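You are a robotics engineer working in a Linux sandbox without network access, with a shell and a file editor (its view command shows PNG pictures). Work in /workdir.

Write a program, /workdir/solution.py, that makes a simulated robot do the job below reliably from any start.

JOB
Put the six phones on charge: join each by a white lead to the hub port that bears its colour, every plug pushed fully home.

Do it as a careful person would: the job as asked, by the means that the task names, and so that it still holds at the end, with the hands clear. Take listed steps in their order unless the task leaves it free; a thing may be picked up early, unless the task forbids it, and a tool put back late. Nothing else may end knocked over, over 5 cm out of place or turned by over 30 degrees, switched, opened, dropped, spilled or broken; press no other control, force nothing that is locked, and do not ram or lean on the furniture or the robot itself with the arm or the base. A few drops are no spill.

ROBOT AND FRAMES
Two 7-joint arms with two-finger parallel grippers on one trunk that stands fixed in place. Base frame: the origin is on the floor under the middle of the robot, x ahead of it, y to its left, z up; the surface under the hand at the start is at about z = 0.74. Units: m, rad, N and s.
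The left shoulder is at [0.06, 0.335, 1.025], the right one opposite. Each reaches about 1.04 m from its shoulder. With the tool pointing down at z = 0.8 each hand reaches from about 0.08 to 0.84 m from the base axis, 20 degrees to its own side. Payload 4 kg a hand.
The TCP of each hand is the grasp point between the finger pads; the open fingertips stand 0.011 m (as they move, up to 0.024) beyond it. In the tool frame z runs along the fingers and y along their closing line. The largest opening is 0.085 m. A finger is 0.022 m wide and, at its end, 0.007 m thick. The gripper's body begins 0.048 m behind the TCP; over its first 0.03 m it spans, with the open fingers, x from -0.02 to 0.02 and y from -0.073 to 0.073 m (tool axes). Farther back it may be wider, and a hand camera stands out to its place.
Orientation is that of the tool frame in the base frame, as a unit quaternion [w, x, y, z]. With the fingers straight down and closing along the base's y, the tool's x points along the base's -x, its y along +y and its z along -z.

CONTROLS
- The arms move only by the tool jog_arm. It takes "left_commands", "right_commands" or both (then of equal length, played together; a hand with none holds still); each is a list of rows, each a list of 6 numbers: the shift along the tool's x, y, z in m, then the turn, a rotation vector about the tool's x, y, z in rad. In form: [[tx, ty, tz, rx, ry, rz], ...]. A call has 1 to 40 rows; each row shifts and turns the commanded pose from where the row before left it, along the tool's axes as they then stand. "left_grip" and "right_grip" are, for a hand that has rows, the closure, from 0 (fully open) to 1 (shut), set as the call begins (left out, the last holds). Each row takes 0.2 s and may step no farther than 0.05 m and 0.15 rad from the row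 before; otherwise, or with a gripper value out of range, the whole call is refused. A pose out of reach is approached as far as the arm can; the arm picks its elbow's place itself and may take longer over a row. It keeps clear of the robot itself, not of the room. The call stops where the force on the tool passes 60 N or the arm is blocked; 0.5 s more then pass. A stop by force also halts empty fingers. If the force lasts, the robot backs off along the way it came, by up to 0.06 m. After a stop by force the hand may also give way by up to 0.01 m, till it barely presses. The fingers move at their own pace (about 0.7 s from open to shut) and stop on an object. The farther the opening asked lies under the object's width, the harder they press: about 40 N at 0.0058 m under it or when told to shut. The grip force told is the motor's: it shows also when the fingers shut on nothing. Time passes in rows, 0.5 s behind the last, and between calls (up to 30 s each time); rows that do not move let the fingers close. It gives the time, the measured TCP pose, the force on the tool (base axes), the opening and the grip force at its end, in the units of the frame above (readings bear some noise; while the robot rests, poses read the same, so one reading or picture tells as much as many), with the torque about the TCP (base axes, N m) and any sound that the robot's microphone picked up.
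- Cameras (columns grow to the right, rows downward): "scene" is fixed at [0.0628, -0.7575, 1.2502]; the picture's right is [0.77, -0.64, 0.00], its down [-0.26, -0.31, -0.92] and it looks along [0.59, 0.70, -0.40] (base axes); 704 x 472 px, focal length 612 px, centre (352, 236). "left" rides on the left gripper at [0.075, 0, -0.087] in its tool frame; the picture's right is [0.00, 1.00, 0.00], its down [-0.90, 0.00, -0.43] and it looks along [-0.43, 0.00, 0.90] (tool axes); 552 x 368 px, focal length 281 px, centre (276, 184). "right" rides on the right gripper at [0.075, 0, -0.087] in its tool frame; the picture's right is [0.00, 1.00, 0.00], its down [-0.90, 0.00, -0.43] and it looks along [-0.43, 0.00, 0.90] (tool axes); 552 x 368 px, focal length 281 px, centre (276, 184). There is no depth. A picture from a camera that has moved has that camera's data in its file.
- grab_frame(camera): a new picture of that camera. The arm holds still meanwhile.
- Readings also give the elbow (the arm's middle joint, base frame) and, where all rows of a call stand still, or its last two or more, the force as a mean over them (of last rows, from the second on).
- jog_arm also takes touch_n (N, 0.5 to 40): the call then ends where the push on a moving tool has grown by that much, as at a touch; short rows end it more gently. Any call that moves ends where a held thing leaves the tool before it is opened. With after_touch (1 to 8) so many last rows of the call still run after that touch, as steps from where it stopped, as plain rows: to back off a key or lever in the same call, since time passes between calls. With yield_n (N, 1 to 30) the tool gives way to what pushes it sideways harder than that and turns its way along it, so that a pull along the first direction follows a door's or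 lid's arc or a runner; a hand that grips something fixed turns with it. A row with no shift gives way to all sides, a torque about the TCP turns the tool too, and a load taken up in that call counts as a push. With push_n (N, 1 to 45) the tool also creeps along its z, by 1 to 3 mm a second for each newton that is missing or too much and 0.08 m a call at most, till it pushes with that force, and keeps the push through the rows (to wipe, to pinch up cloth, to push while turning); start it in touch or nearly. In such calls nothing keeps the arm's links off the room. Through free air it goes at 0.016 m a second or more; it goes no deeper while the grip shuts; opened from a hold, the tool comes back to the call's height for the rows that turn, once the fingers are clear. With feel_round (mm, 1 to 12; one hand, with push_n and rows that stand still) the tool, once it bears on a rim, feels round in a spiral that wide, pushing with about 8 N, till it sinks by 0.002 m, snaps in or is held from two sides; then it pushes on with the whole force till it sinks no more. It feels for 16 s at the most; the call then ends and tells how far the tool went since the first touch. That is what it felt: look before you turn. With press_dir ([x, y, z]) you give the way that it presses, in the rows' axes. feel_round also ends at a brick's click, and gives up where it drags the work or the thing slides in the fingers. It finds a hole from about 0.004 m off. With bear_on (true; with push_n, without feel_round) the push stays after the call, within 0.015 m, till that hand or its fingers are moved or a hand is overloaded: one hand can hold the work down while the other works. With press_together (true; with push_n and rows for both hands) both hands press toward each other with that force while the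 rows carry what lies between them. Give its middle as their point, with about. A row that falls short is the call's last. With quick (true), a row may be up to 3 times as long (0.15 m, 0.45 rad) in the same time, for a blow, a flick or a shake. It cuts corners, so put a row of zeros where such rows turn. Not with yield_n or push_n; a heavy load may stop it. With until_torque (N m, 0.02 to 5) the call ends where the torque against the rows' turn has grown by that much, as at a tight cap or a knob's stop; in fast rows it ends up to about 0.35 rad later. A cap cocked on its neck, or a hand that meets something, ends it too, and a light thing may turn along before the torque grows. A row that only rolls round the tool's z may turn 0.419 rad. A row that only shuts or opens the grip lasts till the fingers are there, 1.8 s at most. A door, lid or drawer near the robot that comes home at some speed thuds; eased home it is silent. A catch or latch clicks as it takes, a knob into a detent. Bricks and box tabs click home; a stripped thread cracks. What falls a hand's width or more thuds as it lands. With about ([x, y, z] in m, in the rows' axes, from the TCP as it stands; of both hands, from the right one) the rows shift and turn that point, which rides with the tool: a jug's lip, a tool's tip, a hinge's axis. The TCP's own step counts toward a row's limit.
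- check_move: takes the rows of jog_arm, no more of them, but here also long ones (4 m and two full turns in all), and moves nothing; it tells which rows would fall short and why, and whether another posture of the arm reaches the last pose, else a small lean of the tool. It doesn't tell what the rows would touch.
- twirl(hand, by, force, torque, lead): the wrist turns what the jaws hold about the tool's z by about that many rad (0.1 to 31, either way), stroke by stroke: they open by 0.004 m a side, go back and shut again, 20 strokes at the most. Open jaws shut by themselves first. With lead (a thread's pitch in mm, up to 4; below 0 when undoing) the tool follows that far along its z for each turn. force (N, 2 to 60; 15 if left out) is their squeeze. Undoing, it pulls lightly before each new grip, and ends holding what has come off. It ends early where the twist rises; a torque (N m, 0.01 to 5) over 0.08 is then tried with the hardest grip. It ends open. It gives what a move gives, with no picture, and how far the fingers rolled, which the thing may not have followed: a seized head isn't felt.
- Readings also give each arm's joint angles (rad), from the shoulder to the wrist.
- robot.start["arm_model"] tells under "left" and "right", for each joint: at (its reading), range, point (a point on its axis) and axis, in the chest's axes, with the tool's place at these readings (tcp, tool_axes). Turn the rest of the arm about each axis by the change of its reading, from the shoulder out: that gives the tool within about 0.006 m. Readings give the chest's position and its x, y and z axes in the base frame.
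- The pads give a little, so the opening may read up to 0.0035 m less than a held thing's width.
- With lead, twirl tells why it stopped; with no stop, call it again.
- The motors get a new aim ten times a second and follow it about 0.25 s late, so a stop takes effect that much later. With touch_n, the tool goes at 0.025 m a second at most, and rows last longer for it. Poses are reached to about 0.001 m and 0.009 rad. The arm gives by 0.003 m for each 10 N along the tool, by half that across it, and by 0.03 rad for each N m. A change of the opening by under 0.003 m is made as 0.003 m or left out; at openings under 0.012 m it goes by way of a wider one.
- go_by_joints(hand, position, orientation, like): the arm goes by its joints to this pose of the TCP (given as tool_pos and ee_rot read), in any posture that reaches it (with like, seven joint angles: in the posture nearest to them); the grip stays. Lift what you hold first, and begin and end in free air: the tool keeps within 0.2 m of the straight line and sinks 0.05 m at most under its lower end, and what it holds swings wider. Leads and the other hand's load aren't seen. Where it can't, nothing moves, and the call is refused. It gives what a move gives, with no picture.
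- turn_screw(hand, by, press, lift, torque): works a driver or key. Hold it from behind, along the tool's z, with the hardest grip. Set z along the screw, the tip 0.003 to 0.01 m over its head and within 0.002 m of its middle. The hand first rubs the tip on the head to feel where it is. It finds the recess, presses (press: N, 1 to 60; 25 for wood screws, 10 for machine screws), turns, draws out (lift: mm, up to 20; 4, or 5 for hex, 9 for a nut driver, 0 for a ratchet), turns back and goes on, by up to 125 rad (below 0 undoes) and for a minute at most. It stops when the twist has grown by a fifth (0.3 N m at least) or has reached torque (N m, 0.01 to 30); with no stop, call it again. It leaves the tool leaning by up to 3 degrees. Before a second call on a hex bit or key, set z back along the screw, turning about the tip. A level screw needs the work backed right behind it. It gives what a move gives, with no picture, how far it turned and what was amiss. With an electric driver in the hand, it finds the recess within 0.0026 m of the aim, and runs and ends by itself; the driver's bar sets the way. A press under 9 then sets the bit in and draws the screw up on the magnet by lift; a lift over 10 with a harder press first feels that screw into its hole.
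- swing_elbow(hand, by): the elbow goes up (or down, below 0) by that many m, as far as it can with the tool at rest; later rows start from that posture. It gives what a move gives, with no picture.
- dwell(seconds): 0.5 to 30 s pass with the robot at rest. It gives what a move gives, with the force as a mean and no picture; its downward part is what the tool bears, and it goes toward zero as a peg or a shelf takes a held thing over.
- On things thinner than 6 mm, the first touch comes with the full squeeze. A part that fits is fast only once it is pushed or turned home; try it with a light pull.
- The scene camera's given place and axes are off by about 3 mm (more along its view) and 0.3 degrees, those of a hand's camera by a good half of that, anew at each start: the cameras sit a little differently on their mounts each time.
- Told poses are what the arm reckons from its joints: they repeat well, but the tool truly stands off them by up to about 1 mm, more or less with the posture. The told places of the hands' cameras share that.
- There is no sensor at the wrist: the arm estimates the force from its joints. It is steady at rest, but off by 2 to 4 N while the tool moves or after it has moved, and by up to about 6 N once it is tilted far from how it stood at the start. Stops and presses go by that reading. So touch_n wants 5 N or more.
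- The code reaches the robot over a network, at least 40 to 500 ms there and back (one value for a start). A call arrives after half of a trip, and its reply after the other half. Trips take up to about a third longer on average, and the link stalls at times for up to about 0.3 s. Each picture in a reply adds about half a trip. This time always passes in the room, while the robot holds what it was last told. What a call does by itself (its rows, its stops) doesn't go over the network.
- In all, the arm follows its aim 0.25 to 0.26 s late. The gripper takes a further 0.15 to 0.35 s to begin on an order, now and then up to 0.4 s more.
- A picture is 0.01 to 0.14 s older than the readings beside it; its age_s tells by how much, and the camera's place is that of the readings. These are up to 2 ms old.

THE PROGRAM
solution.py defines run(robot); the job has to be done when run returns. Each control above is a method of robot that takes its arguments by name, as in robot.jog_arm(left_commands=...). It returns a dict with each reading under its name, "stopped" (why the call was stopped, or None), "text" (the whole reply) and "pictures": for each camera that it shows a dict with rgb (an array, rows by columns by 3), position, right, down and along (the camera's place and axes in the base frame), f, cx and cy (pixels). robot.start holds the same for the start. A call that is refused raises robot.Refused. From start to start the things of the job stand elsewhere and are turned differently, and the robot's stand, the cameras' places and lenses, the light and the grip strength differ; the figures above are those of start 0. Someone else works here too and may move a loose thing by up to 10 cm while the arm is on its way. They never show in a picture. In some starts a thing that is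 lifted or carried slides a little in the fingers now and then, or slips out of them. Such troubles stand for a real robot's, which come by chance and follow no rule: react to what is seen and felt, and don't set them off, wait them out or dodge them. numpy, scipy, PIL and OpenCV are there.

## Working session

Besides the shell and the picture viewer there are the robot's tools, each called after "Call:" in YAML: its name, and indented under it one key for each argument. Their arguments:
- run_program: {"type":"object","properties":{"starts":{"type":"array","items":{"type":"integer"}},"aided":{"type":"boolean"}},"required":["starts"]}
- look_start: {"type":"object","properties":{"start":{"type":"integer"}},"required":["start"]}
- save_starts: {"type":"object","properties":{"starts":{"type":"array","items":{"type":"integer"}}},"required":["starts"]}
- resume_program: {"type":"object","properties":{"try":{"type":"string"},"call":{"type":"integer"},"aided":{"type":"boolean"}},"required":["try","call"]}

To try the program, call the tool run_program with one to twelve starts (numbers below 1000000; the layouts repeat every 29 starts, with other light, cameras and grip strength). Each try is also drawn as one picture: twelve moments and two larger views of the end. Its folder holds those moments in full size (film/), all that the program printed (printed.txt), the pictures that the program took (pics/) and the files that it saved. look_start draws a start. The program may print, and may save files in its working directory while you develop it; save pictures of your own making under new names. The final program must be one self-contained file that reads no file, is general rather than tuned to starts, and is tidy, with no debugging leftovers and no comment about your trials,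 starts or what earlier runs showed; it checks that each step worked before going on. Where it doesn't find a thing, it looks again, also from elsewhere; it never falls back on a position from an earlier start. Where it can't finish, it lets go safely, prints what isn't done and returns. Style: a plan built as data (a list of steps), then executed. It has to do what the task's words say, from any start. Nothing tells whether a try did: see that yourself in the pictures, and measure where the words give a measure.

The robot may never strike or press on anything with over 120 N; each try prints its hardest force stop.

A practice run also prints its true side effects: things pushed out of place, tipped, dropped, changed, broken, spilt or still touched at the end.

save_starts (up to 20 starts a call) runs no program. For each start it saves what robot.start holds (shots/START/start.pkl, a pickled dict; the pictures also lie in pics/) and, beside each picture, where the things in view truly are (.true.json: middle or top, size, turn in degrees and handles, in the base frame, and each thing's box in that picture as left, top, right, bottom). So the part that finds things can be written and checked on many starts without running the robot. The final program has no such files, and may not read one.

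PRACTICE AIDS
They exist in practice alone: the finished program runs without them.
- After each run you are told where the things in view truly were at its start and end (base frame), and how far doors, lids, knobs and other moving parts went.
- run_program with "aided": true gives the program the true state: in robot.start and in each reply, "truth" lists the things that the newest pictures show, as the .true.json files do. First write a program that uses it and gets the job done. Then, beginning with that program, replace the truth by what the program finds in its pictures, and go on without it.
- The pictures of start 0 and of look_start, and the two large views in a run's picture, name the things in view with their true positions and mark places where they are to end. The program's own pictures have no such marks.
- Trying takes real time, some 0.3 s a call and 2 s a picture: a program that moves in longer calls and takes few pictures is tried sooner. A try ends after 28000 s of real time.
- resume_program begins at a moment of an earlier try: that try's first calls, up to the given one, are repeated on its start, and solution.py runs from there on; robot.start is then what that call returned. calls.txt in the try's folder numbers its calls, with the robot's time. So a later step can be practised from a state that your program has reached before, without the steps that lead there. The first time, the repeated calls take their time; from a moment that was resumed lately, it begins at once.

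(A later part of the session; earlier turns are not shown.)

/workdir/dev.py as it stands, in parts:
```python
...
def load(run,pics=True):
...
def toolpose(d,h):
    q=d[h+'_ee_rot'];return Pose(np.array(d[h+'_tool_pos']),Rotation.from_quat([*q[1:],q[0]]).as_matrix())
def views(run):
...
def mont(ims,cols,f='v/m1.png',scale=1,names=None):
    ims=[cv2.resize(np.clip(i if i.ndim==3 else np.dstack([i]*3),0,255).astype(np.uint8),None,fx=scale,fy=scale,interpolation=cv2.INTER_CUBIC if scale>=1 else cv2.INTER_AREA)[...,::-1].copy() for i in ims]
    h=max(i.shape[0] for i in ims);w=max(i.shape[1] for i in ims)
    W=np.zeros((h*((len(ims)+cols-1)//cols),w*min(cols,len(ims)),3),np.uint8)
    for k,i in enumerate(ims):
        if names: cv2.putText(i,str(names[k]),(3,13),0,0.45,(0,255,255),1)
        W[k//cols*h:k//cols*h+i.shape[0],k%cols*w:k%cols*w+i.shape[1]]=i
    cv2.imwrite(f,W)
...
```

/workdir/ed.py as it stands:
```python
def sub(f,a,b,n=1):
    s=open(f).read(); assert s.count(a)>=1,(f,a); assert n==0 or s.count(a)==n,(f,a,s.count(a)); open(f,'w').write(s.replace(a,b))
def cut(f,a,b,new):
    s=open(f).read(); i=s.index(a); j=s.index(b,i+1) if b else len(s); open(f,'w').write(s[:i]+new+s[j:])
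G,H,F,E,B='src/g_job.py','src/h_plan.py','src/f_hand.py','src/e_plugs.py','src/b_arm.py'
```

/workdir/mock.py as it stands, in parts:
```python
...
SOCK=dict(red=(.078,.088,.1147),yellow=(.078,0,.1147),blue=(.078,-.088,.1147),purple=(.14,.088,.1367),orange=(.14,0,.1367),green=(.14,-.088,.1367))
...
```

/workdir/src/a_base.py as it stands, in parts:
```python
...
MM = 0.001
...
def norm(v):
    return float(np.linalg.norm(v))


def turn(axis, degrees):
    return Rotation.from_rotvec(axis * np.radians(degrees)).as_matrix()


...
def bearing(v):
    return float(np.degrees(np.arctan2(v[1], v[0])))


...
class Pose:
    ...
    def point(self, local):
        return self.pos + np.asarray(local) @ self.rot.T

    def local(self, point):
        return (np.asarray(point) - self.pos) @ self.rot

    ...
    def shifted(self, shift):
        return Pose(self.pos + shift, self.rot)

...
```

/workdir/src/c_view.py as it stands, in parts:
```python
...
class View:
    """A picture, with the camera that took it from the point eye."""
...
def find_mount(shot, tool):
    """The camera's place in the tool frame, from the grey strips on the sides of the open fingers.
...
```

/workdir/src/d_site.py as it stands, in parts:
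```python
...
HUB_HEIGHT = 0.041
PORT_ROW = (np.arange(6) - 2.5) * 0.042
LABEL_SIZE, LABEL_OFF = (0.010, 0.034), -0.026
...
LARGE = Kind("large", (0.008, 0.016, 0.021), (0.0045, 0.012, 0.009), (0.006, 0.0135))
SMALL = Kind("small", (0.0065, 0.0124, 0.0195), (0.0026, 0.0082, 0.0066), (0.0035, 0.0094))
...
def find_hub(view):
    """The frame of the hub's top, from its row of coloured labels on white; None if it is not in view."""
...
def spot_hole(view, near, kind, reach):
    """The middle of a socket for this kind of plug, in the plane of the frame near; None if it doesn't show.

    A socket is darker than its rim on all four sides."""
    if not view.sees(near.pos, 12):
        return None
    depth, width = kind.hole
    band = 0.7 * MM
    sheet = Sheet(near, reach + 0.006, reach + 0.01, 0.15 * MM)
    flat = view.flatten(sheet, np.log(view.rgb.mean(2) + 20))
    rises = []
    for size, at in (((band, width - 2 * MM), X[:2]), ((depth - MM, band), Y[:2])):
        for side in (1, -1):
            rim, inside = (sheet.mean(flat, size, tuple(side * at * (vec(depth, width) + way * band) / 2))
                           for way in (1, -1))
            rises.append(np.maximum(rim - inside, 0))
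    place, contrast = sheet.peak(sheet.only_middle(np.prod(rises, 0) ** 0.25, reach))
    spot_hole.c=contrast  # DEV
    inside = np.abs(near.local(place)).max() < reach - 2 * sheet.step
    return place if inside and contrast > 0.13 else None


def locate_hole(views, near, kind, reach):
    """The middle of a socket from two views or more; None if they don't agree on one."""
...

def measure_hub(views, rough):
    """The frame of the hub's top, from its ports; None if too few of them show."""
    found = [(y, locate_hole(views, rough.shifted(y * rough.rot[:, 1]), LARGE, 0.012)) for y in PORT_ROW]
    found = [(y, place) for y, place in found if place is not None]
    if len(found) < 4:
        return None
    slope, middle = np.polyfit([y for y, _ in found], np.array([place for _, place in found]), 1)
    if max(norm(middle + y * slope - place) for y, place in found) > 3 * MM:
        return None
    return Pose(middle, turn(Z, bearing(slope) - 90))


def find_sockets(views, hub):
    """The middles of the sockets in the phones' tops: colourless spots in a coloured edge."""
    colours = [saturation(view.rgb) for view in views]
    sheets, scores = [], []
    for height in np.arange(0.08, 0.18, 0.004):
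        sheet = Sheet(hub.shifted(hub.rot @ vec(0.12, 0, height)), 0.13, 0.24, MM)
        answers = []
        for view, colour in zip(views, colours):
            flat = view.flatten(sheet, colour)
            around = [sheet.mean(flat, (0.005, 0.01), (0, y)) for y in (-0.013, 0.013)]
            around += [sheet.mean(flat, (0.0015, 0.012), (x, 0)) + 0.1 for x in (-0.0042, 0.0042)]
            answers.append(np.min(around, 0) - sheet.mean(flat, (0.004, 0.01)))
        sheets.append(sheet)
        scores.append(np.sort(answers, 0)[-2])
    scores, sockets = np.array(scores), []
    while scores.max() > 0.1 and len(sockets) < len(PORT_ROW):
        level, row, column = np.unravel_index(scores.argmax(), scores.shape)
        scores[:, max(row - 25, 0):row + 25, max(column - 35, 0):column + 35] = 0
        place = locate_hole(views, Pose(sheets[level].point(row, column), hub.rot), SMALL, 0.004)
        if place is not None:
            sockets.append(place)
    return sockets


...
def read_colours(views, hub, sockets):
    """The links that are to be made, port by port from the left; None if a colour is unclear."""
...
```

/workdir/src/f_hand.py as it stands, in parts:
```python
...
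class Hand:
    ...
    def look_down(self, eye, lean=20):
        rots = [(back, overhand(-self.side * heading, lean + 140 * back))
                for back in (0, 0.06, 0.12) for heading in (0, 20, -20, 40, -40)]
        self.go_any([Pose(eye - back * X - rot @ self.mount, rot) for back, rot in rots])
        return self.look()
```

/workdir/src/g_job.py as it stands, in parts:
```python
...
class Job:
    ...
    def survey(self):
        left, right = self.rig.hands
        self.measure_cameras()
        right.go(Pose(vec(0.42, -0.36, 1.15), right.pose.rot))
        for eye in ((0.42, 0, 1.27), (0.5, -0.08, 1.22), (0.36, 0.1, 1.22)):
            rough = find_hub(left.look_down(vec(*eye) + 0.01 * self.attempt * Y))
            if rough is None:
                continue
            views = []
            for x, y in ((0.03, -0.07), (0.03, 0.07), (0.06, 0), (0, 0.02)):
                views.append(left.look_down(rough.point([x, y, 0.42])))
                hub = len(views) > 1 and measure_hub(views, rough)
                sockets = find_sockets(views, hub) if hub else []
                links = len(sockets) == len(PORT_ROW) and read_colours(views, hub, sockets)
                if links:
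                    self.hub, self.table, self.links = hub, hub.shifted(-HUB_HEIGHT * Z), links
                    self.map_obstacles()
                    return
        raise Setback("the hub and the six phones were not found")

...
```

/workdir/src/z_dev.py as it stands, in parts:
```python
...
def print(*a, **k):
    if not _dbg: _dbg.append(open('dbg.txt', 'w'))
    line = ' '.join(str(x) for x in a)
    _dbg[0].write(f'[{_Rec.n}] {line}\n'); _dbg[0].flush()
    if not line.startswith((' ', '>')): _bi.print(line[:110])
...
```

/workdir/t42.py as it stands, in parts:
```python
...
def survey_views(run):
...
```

```bash
cd /workdir && export OMP_NUM_THREADS=1 OPENBLAS_NUM_THREADS=1 && python3 - <<'EOF'
from ed import *
D='src/d_site.py'
sub(D,'''    A socket is darker than its rim on all four sides."""''','''    A socket is darker than its rim on all four sides; less so from afar, where the picture blurs it."""''')
sub(D,'''    return place if inside and contrast > 0.13 else None''','''    return place if inside and contrast > np.clip(0.02 / norm(near.pos - view.eye), 0.06, 0.13) else None''')
cut(D,'def measure_hub','def find_sockets','''def measure_hub(views, rough):
    """The frame of the hub's top, from its ports; None if too few of them show. The rough one may be a port off."""
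    spots = [locate_hole(views, rough.shifted(y * rough.rot[:, 1]), LARGE, 0.012)
             for y in (np.arange(len(PORT_ROW) + 2) - 3.5) * PORT_PITCH]
    rows = [[(y, place) for y, place in zip(PORT_ROW, spots[first:]) if place is not None] for first in (1, 0, 2)]
    found = max(rows, key=len)
    if len(found) < 5:
        return None
    slope, middle = np.polyfit([y for y, _ in found], np.array([place for _, place in found]), 1)
    if max(norm(middle + y * slope - place) for y, place in found) > 3 * MM:
        return None
    return Pose(middle, turn(Z, bearing(slope) - 90))


''')
sub(D,'PORT_ROW = (np.arange(6) - 2.5) * 0.042','PORT_PITCH = 0.042\nPORT_ROW = (np.arange(6) - 2.5) * PORT_PITCH')
EOF
cat > t45.py <<'EOF'
from t42 import *
runs=[r for r in sorted(glob.glob('runs/02[56]_start*'))]
def blur(v,s):
    if not s: return v
    w=View.__new__(View);w.__dict__.update(v.__dict__);w.__dict__.pop('edge_ways',None)
    w.rgb=cv2.GaussianBlur(v.rgb,(0,0),s);w.grey=w.rgb@np.float32([.5,.35,.15]);return w
for run in runs:
  V0=survey_views(run)
  o=[]
  for s in (0,.7,1.0):
    V=[blur(v,s) for v in V0];vs=V[2:4];rough=find_hub(V[1])
    if rough is None: o.append('norough');continue
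    hub=measure_hub(vs,rough)
    if hub is None: o.append('nohub'); continue
    S=find_sockets(vs,hub);L=len(S)==6 and read_colours(vs,hub,S)
    err=max(norm(hub.local(l.holes[SMALL])-SOCK[l.colour]) for l in L)*1e3 if L else -1
    o.append(f'{len(S)} e{err:.1f} r{(rough.pos-hub.pos)[1]*1e3:.0f}')
  print(run,*o,sep=' | ')
EOF
python3 t45.py
```

```text
runs/025_start16 | 6 e1.1 r-0 | 6 e1.0 r-0 | 6 e1.0 r-0
runs/026_start13 | 6 e1.5 r-1 | 6 e1.6 r-0 | 6 e1.5 r-0
runs/026_start14 | 6 e1.4 r-1 | 6 e1.3 r-1 | 4 e-1.0 r-1
runs/026_start15 | 6 e3.0 r-1 | 6 e2.9 r-1 | 6 e2.9 r-1
runs/026_start18 | 6 e0.9 r-0 | 6 e0.8 r-0 | 5 e-1.0 r-0
runs/026_start19 | 6 e1.5 r-0 | 6 e1.5 r-0 | 6 e1.4 r-0
runs/026_start20 | 6 e1.4 r-0 | 6 e1.5 r-0 | 6 e1.3 r-0
runs/026_start29 | 6 e2.5 r-0 | 6 e2.4 r-0 | 6 e2.4 r-0
runs/026_start32 | 6 e1.5 r-0 | 6 e1.4 r-0 | 6 e1.4 r-0
runs/026_start34 | 6 e1.8 r0 | 6 e1.7 r0 | 6 e1.6 r0
runs/026_start35 | 6 e1.6 r-1 | 6 e1.5 r-1 | 6 e1.5 r-1
runs/026_start41 | 6 e0.9 r0 | 6 e0.9 r0 | 6 e0.8 r0
runs/026_start45 | 6 e1.4 r-1 | 6 e1.5 r-1 | 6 e1.5 r-1
```

```bash
cd /workdir && export OMP_NUM_THREADS=1 OPENBLAS_NUM_THREADS=1 && python3 - <<'EOF'
from ed import *
D='src/d_site.py'
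sub(D,'''    if len(found) < 5:
        return None
''','''    if len(found) < 4 or found[-1][0] - found[0][0] < 4.5 * PORT_PITCH:
        return None
''')
sub(G,'''            for x, y in ((0.03, -0.07), (0.03, 0.07), (0.06, 0), (0, 0.02)):
                views.append(left.look_down(rough.point([x, y, 0.42])))
''','''            for closer in ((0.03, -0.07, 0.42), (0.03, 0.07, 0.42), (0.06, 0.05, 0.35), (0.06, -0.05, 0.35)):
                views.append(left.look_down(rough.point(closer)))
''')
EOF
python3 t45.py | head -4; grep -n "" runs/026_start32/dbg.txt | grep -n -i -B6 -A14 "slipped" | cut -c1-190 | head -70
```

```text
runs/025_start16 | 6 e1.1 r-0 | 6 e1.0 r-0 | 6 e1.0 r-0
runs/026_start13 | 6 e1.5 r-1 | 6 e1.6 r-0 | 6 e1.5 r-0
runs/026_start14 | 6 e1.4 r-1 | 6 e1.3 r-1 | 4 e-1.0 r-1
runs/026_start15 | 6 e3.0 r-1 | 6 e2.9 r-1 | 6 e2.9 r-1
206-206:[693]     far 0.74 err [ 0.4 -0.6  0.2] yaw -1 tilt 2/2
207-207:[695]     near 0.73 err [ 0.7 -0.3  0.5] yaw -2 tilt 1/2
208-208:[697]     near 0.59 err [ 0.6 -1.   0.5] yaw -2 tilt 1/2
209-209:[699]     held 0.53 err [ 0.3 -0.5  0.6] yaw -2 tilt 1/2 moved [0.3 0.1 0.2] grip [-0.9 -0.1 -4.5] lean 35
210-210:[699] > port 5: plug it into the phone 1375.6
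211-211:[700]    STOPPED go_by_joints stopped (right hand): the held thing left the tool; the commanded pose is now the measured one
212:212:[700] port 5: plug it into the phone: the plug slipped out of the right hand
213-213:[700] > port 5: take its other plug 1377.8
214-214:[701]    STOPPED go_by_joints stopped (left hand): the arm was blocked; the commanded pose is now the measured one
215-215:[701] port 5: take its other plug: the right arm did not get where it was sent: stopped (left hand): the arm was blocked; the commanded pose is now the measured one
216-216:[701] > port 5: take its other plug 1381.4
217-217:[702] port 5: take its other plug: the right arm did not get where it was sent: None
218-218:[702] > port 5: take its other plug 1383.0
219-219:[703] port 5: take its other plug: the right arm did not get where it was sent: None
220-220:[703] > port 5: take its other plug 1384.2
221-221:[704] port 5: take its other plug: the right arm did not get where it was sent: None
222-222:[704] > port 5: take its other plug 1385.3
223-223:[705] port 5: take its other plug: the right arm did not get where it was sent: None
224-224:[705] > port 5: take its other plug 1386.5
225-225:[706] port 5: take its other plug: the right arm did not get where it was sent: None
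226-226:[706] > port 5: take its other plug 1387.7
```

```bash
cd /workdir && export OMP_NUM_THREADS=1 OPENBLAS_NUM_THREADS=1 && cat t43.py; python3 t43.py 026_start32 696 706 text | cut -c1-330; grep -l "slipped" runs/0[12]*/dbg.txt; grep -h -B3 -A3 "slipped" runs/02[0-6]*/dbg.txt | cut -c1-170
```

```text
from dev import *
run,a,b=sys.argv[1],int(sys.argv[2]),int(sys.argv[3])
L=load('runs/'+run,False);st={}
for i,(n,k,r) in enumerate(L):
    if not isinstance(r,str): st.update(r)
    if a<=i<=b:
        print(i,n,{x:(np.round(y,3).tolist() if isinstance(y,list) and 'commands' not in x else y if 'commands' not in x else len(y)) for x,y in k.items() if x!='orientation'})
        if isinstance(r,str): print('   ',r);continue
        for h in('left','right'): print('    ',h[0],np.array(st[h+'_tool_pos']),np.array(st[h+'_joint angles']).round(2),st[h+'_width'],np.round(st[h+'_ft_force']))
        if 'text' in sys.argv: print(r['text'][:900])
696 jog_arm {'right_commands': 4}
     l [0.3457 0.1914 1.2359] [ 0.51  0.06  0.16  1.19 -0.1   1.92 -1.26] 0.0161 [ 2.  0. -2.]
     r [0.3352 0.1492 0.8417] [ 0.96  0.69  0.28  1.85 -1.24  0.74 -1.  ] 0.0403 [0. 2. 2.]
t: 1373.8
left_tool_pos: [0.3457, 0.1914, 1.2359]
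left_ee_rot: [0.021, 0.905, 0.423, -0.039]
left_ft_force: [2.1, 0.0, -1.6]
left_moment: [-0.02, 0.29, -0.13]
left_width: 0.0161
left_grasp_force: 40.9
left_joint angles: [0.513, 0.058, 0.164, 1.192, -0.099, 1.916, -1.257]
left_elbow: [0.085, 0.322, 1.4451]
right_tool_pos: [0.3352, 0.1492, 0.8417]
right_ee_rot: [-0.183, 0.772, -0.563, -0.231]
right_ft_force: [0.4, 2.3, 1.7]
right_moment: [-0.37, -0.02, 0.05]
right_width: 0.0403
right_grasp_force: 0.0
right_joint angles: [0.956, 0.686, 0.283, 1.85, -1.244, 0.744, -1.005]
right_elbow: [0.2189, -0.1139, 1.349]
right joints allow a turn about the tool's z of: [2.094, -6.109]
chest position: [0.0001, 0.0001, 1.0248]
chest axes: [[1.0, 0.0, 0.0], [0.0, 1.0, 0.0], [0.0, 0.0, 1.0]]
697 grab_frame {'camera': 'right'}
     l [0.3457 0.1914 1.2359] [ 0.51  0.06  0.16  1.19 -0.1   1.92 -1.26] 0.0161 [ 2.  0. -2.]
     r [0.3352 0.1492 0.8417] [ 0.96  0.69  0.28  1.85 -1.24  0.74 -1.  ] 0.0403 [0. 2. 2.]
taken
698 jog_arm {'right_commands': 1, 'right_grip': 1.0}
     l [0.3457 0.1914 1.2359] [ 0.51  0.06  0.16  1.19 -0.1   1.92 -1.26] 0.0161 [ 2. -0. -2.]
     r [0.3351 0.149  0.8421] [ 0.96  0.69  0.28  1.85 -1.24  0.74 -1.01] 0.0125 [-1.  2.  1.]
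t: 1375.6
left_tool_pos: [0.3457, 0.1914, 1.2359]
left_ee_rot: [0.021, 0.905, 0.423, -0.039]
left_ft_force: [1.9, -0.1, -1.6]
left_mean force: [1.96, -0.01, -1.51]
left_moment: [-0.01, 0.27, -0.13]
left_width: 0.0161
left_grasp_force: 40.6
left_joint angles: [0.513, 0.058, 0.164, 1.192, -0.099, 1.916, -1.257]
left_elbow: [0.085, 0.322, 1.4451]
right_tool_pos: [0.3351, 0.149, 0.8421]
right_ee_rot: [-0.183, 0.769, -0.566, -0.232]
right_ft_force: [-0.9, 2.4, 0.8]
right_mean force: [-0.64, 2.37, 0.96]
right_moment: [-0.41, -0.23, -0.09]
right_width: 0.0125
right_grasp_force: 40.5
right_joint angles: [0.956, 0.686, 0.283, 1.85, -1.244, 0.745, -1.014]
right_elbow: [0.2189, -0.1139, 1.349]
right joints allow a turn about the tool's z of: [2.094, -6.109]
chest position: [0.0001, 0.0001, 1.0248]
chest axes: [[1.0, 0.0, 0.0], [0.0, 1.0, 0.0], [0.0, 0.0, 1.0]]
699 grab_frame {'camera': 'right'}
     l [0.3457 0.1914 1.2359] [ 0.51  0.06  0.16  1.19 -0.1   1.92 -1.26] 0.0161 [ 2. -0. -2.]
     r [0.3351 0.149  0.8421] [ 0.96  0.69  0.28  1.85 -1.24  0.74 -1.01] 0.0125 [-1.  2.  1.]
taken
700 go_by_joints {'hand': 'right', 'position': [0.343, 0.096, 0.982], 'like': [0.738, 0.37, 0.145, 1.865, -0.945, 0.865, -1.394]}
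     l [0.3454 0.1906 1.2358] [ 0.51  0.06  0.16  1.19 -0.1   1.92 -1.26] 0.0161 [-1. -2. -2.]
     r [0.3428 0.111  0.9558] [ 0.78  0.44  0.16  1.87 -1.02  0.83 -1.3 ] 0.0012 [-2.  1.  1.]
t: 1377.8
left_tool_pos: [0.3454, 0.1906, 1.2358]
left_ee_rot: [0.02, 0.905, 0.423, -0.039]
left_ft_force: [-1.0, -1.9, -2.3]
left_moment: [0.24, -0.02, -0.13]
left_width: 0.0161
left_grasp_force: 41.1
left_joint angles: [0.513, 0.058, 0.162, 1.192, -0.099, 1.916, -1.258]
left_elbow: [0.085, 0.322, 1.4451]
right_tool_pos: [0.3428, 0.111, 0.9558]
right_ee_rot: [-0.202, 0.727, -0.601, -0.264]
right_ft_force: [-2.5, 1.4, 1.3]
right_moment: [-0.27, -0.35, -0.25]
right_width: 0.0012
right_grasp_force: 40.1
right_joint angles: [0.775, 0.436, 0.164, 1.868, -1.018, 0.833, -1.304]
right_elbow: [0.1918, -0.209, 1.4058]
chest position: [-0.0, -0.0001, 1.0248]
chest axes: [[1.0, -0.0001, 0.0001], [0.0001, 1.0, 0.0002], [-0.0001, -0.0002, 1.0]]
stopped (right hand): the held thing left the tool; the commanded pose is now the measured one
701 go_by_joints {'hand': 'right', 'position': [0.422, -0.299, 1.1], 'like': [0.163, 0.235, 0.699, 1.647, -0.664, 1.661, -0.963]}
     l [0.3569 0.1073 1.2332] [ 0.53  0.09  0.13  1.2  -0.28  1.77 -1.28] 0.0161 [  2. -14.  -4.]
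     r [ 0.423  -0.2302  1.1217] [ 0.19  0.24  0.62  1.66 -0.8   1.7  -0.98] 0.0012 [-4. 12.  5.]
t: 1381.4
left_tool_pos: [0.3569, 0.1073, 1.2332]
left_ee_rot: [0.116, 0.911, 0.39, -0.07]
left_ft_force: [1.6, -14.3, -3.8]
left_moment: [0.62, -0.04, 0.05]
left_width: 0.0161
left_grasp_force: 40.9
left_joint angles: [0.531, 0.086, 0.127, 1.204, -0.281, 1.772, -1.278]
left_elbow: [0.0941, 0.316, 1.444]
right_tool_pos: [0.423, -0.2302, 1.1217]
right_ee_rot: [-0.262, 0.678, -0.631, -0.271]
right_ft_force: [-4.4, 12.3, 4.6]
right_moment: [-0.26, -0.01, -0.11]
right_width: 0.0012
right_grasp_force: 40.9
right_joint angles: [0.188, 0.239, 0.621, 1.665, -0.803, 1.7, -0.983]
right_elbow: [0.1622, -0.3169, 1.4332]
chest position: [-0.0004, -0.0009, 1.0249]
chest axes: [[1.0, 0.0, 0.0003], [0.0, 1.0, 0.0008], [-0.0003, -0.0008, 1.0]]
stops so far: 1
stopped (left hand): the arm was blocked; the commanded pose is now the measured one
702 go_by_joints {'hand': 'right', 'position': [0.422, -0.299, 1.1], 'like': [0.163, 0.235, 0.699, 1.647, -0.664, 1.661, -0.963]}
     l [0.3567 0.0916 1.2262] [ 0.55  0.09  0.12  1.23 -0.3   1.73 -1.29] 0.0161 [  8. -49. -16.]
     r [ 0.4153 -0.26    1.1179] [ 0.16  0.22  0.65  1.66 -0.74  1.71 -0.98] 0.0012 [-9. 51. 17.]
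t: 1383.0
left_tool_pos: [0.3567, 0.0916, 1.2262]
left_ee_rot: [0.126, 0.911, 0.384, -0.076]
left_ft_force: [8.5, -49.3, -16.3]
left_moment: [-0.13, -0.01, 0.1]
left_width: 0.0161
left_grasp_force: 40.9
left_joint angles: [0.545, 0.091, 0.115, 1.23, -0.297, 1.728, -1.29]
left_elbow: [0.0961, 0.3149, 1.4439]
right_tool_pos: [0.4153, -0.26, 1.1179]
right_ee_rot: [-0.242, 0.678, -0.647, -0.252]
right_ft_force: [-9.3, 50.8, 17.3]
right_moment: [0.31, 0.11, 0.12]
right_width: 0.0012
right_grasp_force: 40.7
right_joint angles: [0.164, 0.222, 0.649, 1.66, -0.735, 1.707, -0.976]
right_elbow: [0.156, -0.3211, 1.434]
chest position: [-0.0, 0.0003, 1.0248]
chest axes: [[1.0, 0.0, 0.0], [0.0, 1.0, -0.0001], [0.0, 0.0001, 1.0]]
stops so far: 1
703 go_by_joints {'hand': 'right', 'position': [0.422, -0.299, 1.1], 'like': [0.163, 0.235, 0.699, 1.647, -0.664, 1.661, -0.963]}
     l [0.3569 0.0916 1.2264] [ 0.55  0.09  0.12  1.23 -0.3   1.73 -1.29] 0.0161 [  9. -50. -17.]
     r [ 0.4155 -0.2599  1.1177] [ 0.16  0.22  0.65  1.66 -0.74  1.7  -0.97] 0.0012 [-10.  51.  17.]
t: 1384.2
left_tool_pos: [0.3569, 0.0916, 1.2264]
left_ee_rot: [0.127, 0.911, 0.384, -0.075]
left_ft_force: [8.9, -49.6, -16.7]
left_moment: [-0.12, 0.02, 0.07]
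left_width: 0.0161
left_grasp_force: 41.0
left_joint angles: [0.545, 0.089, 0.115, 1.23, -0.298, 1.728, -1.29]
left_elbow: [0.0961, 0.3149, 1.4439]
right_tool_pos: [0.4155, -0.2599, 1.1177]
right_ee_rot: [-0.242, 0.678, -0.647, -0.252]
right_ft_force: [-10.1, 51.0, 17.1]
right_moment: [0.38, 0.05, 0.08]
right_width: 0.0012
right_grasp_force: 40.6
right_joint angles: [0.164, 0.222, 0.648, 1.66, -0.737, 1.705, -0.974]
right_elbow: [0.156, -0.3211, 1.434]
chest position: [-0.0, 0.0002, 1.0248]
chest axes: [[1.0, 0.0, 0.0], [0.0, 1.0, 0.0], [0.0, 0.0, 1.0]]
stops so far: 1
704 go_by_joints {'hand': 'right', 'position': [0.422, -0.299, 1.1], 'like': [0.163, 0.235, 0.699, 1.647, -0.664, 1.661, -0.963]}
     l [0.3569 0.0917 1.2264] [ 0.55  0.09  0.12  1.23 -0.3   1.73 -1.29] 0.0161 [  9. -50. -17.]
     r [ 0.4157 -0.2599  1.1178] [ 0.16  0.22  0.65  1.66 -0.74  1.7  -0.97] 0.0012 [-10.  51.  17.]
t: 1385.3
left_tool_pos: [0.3569, 0.0917, 1.2264]
left_ee_rot: [0.126, 0.911, 0.385, -0.076]
left_ft_force: [9.0, -49.6, -16.8]
left_moment: [-0.11, 0.03, 0.06]
left_width: 0.0161
left_grasp_force: 40.6
left_joint angles: [0.545, 0.089, 0.115, 1.229, -0.297, 1.728, -1.29]
left_elbow: [0.0961, 0.3149, 1.4439]
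right_tool_pos: [0.4157, -0.2599, 1.1178]
right_ee_rot: [-0.243, 0.678, -0.647, -0.251]
right_ft_force: [-10.2, 51.0, 17.1]
right_moment: [0.38, 0.04, 0.09]
right_width: 0.0012
right_grasp_force: 40.8
right_joint angles: [0.164, 0.222, 0.648, 1.66, -0.737, 1.703, -0.974]
right_elbow: [0.156, -0.3211, 1.434]
chest position: [-0.0, 0.0002, 1.0248]
chest axes: [[1.0, 0.0, 0.0], [0.0, 1.0, 0.0], [0.0, 0.0, 1.0]]
stops so far: 1
705 go_by_joints {'hand': 'right', 'position': [0.422, -0.299, 1.1], 'like': [0.163, 0.235, 0.699, 1.647, -0.664, 1.661, -0.963]}
     l [0.3569 0.0917 1.2264] [ 0.55  0.09  0.12  1.23 -0.3   1.73 -1.29] 0.0161 [  9. -50. -17.]
     r [ 0.4158 -0.2598  1.1178] [ 0.16  0.22  0.65  1.66 -0.74  1.7  -0.97] 0.0012 [-10.  51.  17.]
t: 1386.5
left_tool_pos: [0.3569, 0.0917, 1.2264]
left_ee_rot: [0.126, 0.911, 0.385, -0.076]
left_ft_force: [8.8, -49.5, -16.7]
left_moment: [-0.11, 0.01, 0.07]
left_width: 0.0161
left_grasp_force: 41.1
left_joint angles: [0.545, 0.089, 0.115, 1.229, -0.297, 1.728, -1.29]
left_elbow: [0.0961, 0.3149, 1.4439]
right_tool_pos: [0.4158, -0.2598, 1.1178]
right_ee_rot: [-0.242, 0.678, -0.646, -0.252]
right_ft_force: [-10.2, 51.1, 17.1]
right_moment: [0.38, 0.04, 0.08]
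right_width: 0.0012
right_grasp_force: 41.0
right_joint angles: [0.164, 0.222, 0.648, 1.66, -0.737, 1.703, -0.974]
right_elbow: [0.156, -0.3211, 1.434]
chest position: [-0.0, 0.0002, 1.0248]
chest axes: [[1.0, 0.0, 0.0], [0.0, 1.0, 0.0], [0.0, 0.0, 1.0]]
stops so far: 1
706 go_by_joints {'hand': 'right', 'position': [0.422, -0.299, 1.1], 'like': [0.163, 0.235, 0.699, 1.647, -0.664, 1.661, -0.963]}
     l [0.3569 0.0917 1.2264] [ 0.55  0.09  0.12  1.23 -0.3   1.73 -1.29] 0.0161 [  9. -50. -17.]
     r [ 0.4159 -0.26    1.1179] [ 0.16  0.22  0.65  1.66 -0.74  1.7  -0.97] 0.0017 [-10.  51.  17.]
t: 1387.7
left_tool_pos: [0.3569, 0.0917, 1.2264]
left_ee_rot: [0.126, 0.911, 0.385, -0.076]
left_ft_force: [9.0, -49.6, -16.7]
left_moment: [-0.1, 0.02, 0.07]
left_width: 0.0161
left_grasp_force: 40.6
left_joint angles: [0.545, 0.089, 0.115, 1.229, -0.297, 1.728, -1.29]
left_elbow: [0.0961, 0.3149, 1.4439]
right_tool_pos: [0.4159, -0.26, 1.1179]
right_ee_rot: [-0.242, 0.678, -0.646, -0.252]
right_ft_force: [-10.2, 51.0, 17.1]
right_moment: [0.37, 0.05, 0.08]
right_width: 0.0017
right_grasp_force: 41.2
right_joint angles: [0.164, 0.222, 0.648, 1.66, -0.737, 1.703, -0.974]
right_elbow: [0.156, -0.3211, 1.434]
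chest position: [-0.0, 0.0002, 1.0248]
chest axes: [[1.0, 0.0, 0.0], [0.0, 1.0, 0.0], [0.0, 0.0, 1.0]]
stops so far: 1
runs/021_start0/dbg.txt
runs/021_start12/dbg.txt
runs/026_start32/dbg.txt
[43]     held 0.56 err [ 0.4 -1.3  0.7] yaw -1 tilt 1/1 moved [0.4 0.  0.2] grip [-1.2 -0.  -3.8] lean 35
[43] > hold both plugs tip first 86.9
[45]    STOPPED go_by_joints stopped (right hand): the held thing left the tool; the commanded pose is now the measured one
[45] hold both plugs tip first: the plug slipped out of the right hand
[45] > take its other plug 99.8
[58]    hang right [ -1. -13.   1.] ypr [10. -2.  1.]
[58]     far 0.85 err [-0.4 -0.8  1.3] yaw 0 tilt 2/1
--
[464] > hold both plugs tip first 1063.5
[468]    STOPPED go_by_joints stopped (right hand): the held thing left the tool; the commanded pose is now the measured one
[468]    heard thud go_by_joints 1085.8
[468] hold both plugs tip first: the plug slipped out of the right hand
[468] > take its other plug 1085.8
[470] take its other plug: no safe way to [0.273 0.159 1.363]
[470] > take its other plug 1095.6
--
[699]     held 0.53 err [ 0.3 -0.5  0.6] yaw -2 tilt 1/2 moved [0.3 0.1 0.2] grip [-0.9 -0.1 -4.5] lean 35
[699] > port 5: plug it into the phone 1375.6
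[700]    STOPPED go_by_joints stopped (right hand): the held thing left the tool; the commanded pose is now the measured one
[700] port 5: plug it into the phone: the plug slipped out of the right hand
[700] > port 5: take its other plug 1377.8
[701]    STOPPED go_by_joints stopped (left hand): the arm was blocked; the commanded pose is now the measured one
[701] port 5: take its other plug: the right arm did not get where it was sent: stopped (left hand): the arm was blocked; the commanded pose is now the measured one
```

```bash
cd /workdir && export OMP_NUM_THREADS=1 OPENBLAS_NUM_THREADS=1 && grep -c "pop" runs/0[12]*/dbg.txt | grep -v ":0"; grep -E "plugs |drag|pinch|port 6: pick" runs/026_start29/dbg.txt | tail -42 | cut -c1-200
```

```text
runs/019_start4/dbg.txt:1
[879]   plugs left (0.2, 0.26) s[0.051 0.129] 32 0.70 0.01 c10.21;
[883]   plugs left (0.3, 0.1) l[ 0.223 -0.124] -11 0.85 0.22 c7.85; s[ 0.225 -0.148] -2 0.80 0.32 c15.56;
[887]   plugs left (0, 0.24)
[891]   plugs right (0.2, 0.26) l[ 0.224 -0.122] -9 0.93 0.22 c5.08; s[ 0.226 -0.146] 0 0.92 0.28 c7.22;
[895]   plugs right (0.3, 0.1) l[ 0.224 -0.122] -11 0.94 0.20 c5.02; s[ 0.225 -0.146] 0 0.93 0.26 c7.18;
[899]   plugs right (0, 0.24)
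[906]    pinch right large 0 4.5
[908] port 6: pick a lead up: the fingers could not get round the plug
[908] > port 6: pick a lead up 1753.3
[912]   plugs left (0.2, 0.26)
[916]   plugs left (0.3, 0.1) s[ 0.224 -0.145] -4 0.86 0.33 c15.57; s[ 0.222 -0.122] -13 0.80 0.17 c15.90;
[920]   plugs left (0, 0.24)
[924]   plugs right (0.2, 0.26) s[ 0.226 -0.147] 0 0.92 0.20 c6.98; l[ 0.225 -0.122] -7 0.91 0.19 c6.19;
[928]   plugs right (0.3, 0.1) l[ 0.225 -0.122] -9 0.93 0.22 c6.28; s[ 0.226 -0.146] 0 0.92 0.26 c7.15;
[932]   plugs right (0, 0.24)
[938]    drag right large [-0.   -0.12  0.  ] -1.9
[941] > port 6: pick a lead up 1819.8
[945]   plugs left (0.2, 0.26) s[0.051 0.129] 32 0.70 0.01 c10.20;
[949]   plugs left (0.3, 0.1) s[ 0.223 -0.131] -19 0.81 0.67 c16.53; s[ 0.224 -0.147] -4 0.74 0.90 c21.78;
[953]   plugs left (0, 0.24)
[957]   plugs right (0.2, 0.26) l[ 0.226 -0.13 ] -13 0.87 0.77 c11.42; s[ 0.226 -0.147] 0 0.82 0.83 c8.87;
[961]   plugs right (0.3, 0.1) l[ 0.225 -0.13 ] -15 0.93 0.72 c11.31; s[ 0.226 -0.147] -2 0.87 0.83 c8.87;
[965]   plugs right (0, 0.24)
[971]    drag right small [-0.   -0.08  0.  ] -1.7
[974] > port 6: pick a lead up 1887.6
[978]   plugs left (0.2, 0.26) s[0.05 0.13] 32 0.68 0.01 c10.21;
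[982]   plugs left (0.3, 0.1) s[ 0.224 -0.132] -17 0.83 0.64 c18.86; s[ 0.224 -0.149] -2 0.73 0.88 c22.94;
[986]   plugs left (0, 0.24)
[990]   plugs right (0.2, 0.26) l[ 0.225 -0.13 ] -15 0.88 0.75 c11.38; s[ 0.225 -0.147] 0 0.85 0.81 c10.01;
[994]   plugs right (0.3, 0.1) l[ 0.226 -0.13 ] -15 0.90 0.76 c11.41; s[ 0.226 -0.147] -2 0.86 0.82 c10.02;
[998]   plugs right (0, 0.24)
[1005]    pinch right small 0 6.0
[1007] port 6: pick a lead up: the fingers could not get round the plug
[1007] > port 6: pick a lead up 1950.8
[1011]   plugs left (0.2, 0.26)
[1015]   plugs left (0.3, 0.1) s[ 0.223 -0.131] -19 0.82 0.63 c16.41; s[ 0.224 -0.147] -4 0.74 0.88 c24.14;
[1019]   plugs left (0, 0.24)
[1023]   plugs right (0.2, 0.26) l[ 0.225 -0.129] -13 0.87 0.72 c11.29; s[ 0.225 -0.147] 0 0.84 0.79 c11.14;
[1027]   plugs right (0.3, 0.1) l[ 0.225 -0.129] -15 0.91 0.72 c11.31; s[ 0.225 -0.147] -2 0.87 0.78 c11.12;
[1031]   plugs right (0, 0.24)
[1037]    drag right small [-0.   -0.08  0.  ] -1.7
[1042] Not done: port 6: pick a lead up. Phones that are not on charge: blue.
```

```bash
cd /workdir && export OMP_NUM_THREADS=1 OPENBLAS_NUM_THREADS=1 && cat > t46.py <<'EOF'
from dev import *
def pics(run,idx):
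    f=open('runs/'+run+'/log.pkl','rb');st={};out={};m={};i=0
    while i<=max(idx):
        n,k,r=pickle.load(f)
        if not isinstance(r,str):
            st.update(r)
            if n=='grab_frame':
                h=k['camera']
                if i in idx or (h not in m and st[h+'_width']>.084):
                    p=r['pictures'][h];p['rgb']=cv2.imdecode(p['rgb'],1);T=toolpose(st,h)
                    if h not in m: m[h]=find_mount(p,T)
                    out[i]=View(p,T.point(m[h]))
        i+=1
    return [out[i] for i in idx]
def overlooks(run):
    import re
    return [int(re.match(r'\[(\d+)\]',l)[1]) for l in open('runs/'+run+'/dbg.txt') if ' plugs right (0.2' in l]
if __name__=='__main__':
    ims=[pics('026_start29',[895])[0].rgb]
    for s in (13,14,15,18,34):
        r=f'026_start{s}';ims.append(pics(r,overlooks(r)[:1])[0].rgb)
    mont(ims,3,scale=.8)
EOF
python3 t46.py; grep -B3 -A3 pop runs/019_start4/dbg.txt | cut -c1-160
```

```text
[358]     push [ 0.4  0.1 -6.3] [-2. -3. 21.]
[363] > plug into the orange port 734.6
[367]    REFUSED go_by_joints it found no way there; nothing moved
[369]    heard pop go_by_joints 758.2
[372]     held 0.61 err [-1.2  0.2  0.4] yaw 1 tilt 0/2 moved [-0.3  0.3 -0.2] grip [-0.3 -0.3 -3.5] lean 35
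[374]     held 0.61 err [-0.4 -0.2  0.3] yaw 0 tilt 0/2 moved [ 0.  -0.3 -0. ] grip [-0.3 -0.  -3.5] lean 35
[374]    hole [-1.6  0.7  2.1]Traceback (most recent call last):
  File "/workdir/t46.py", line 22, in <module>
    r=f'026_start{s}';ims.append(pics(r,overlooks(r)[:1])[0].rgb)
                                 ~~~~^^^^^^^^^^^^^^^^^^^^
  File "/workdir/t46.py", line 4, in pics
    while i<=max(idx):
             ~~~^^^^^
ValueError: max() iterable argument is empty
```

```bash
cd /workdir && export OMP_NUM_THREADS=1 OPENBLAS_NUM_THREADS=1 && sed -i 's/for s in (13,14,15,18,34)/for s in (13,41,15,18,34)/' t46.py && python3 t46.py
```

```text
(no output)
```

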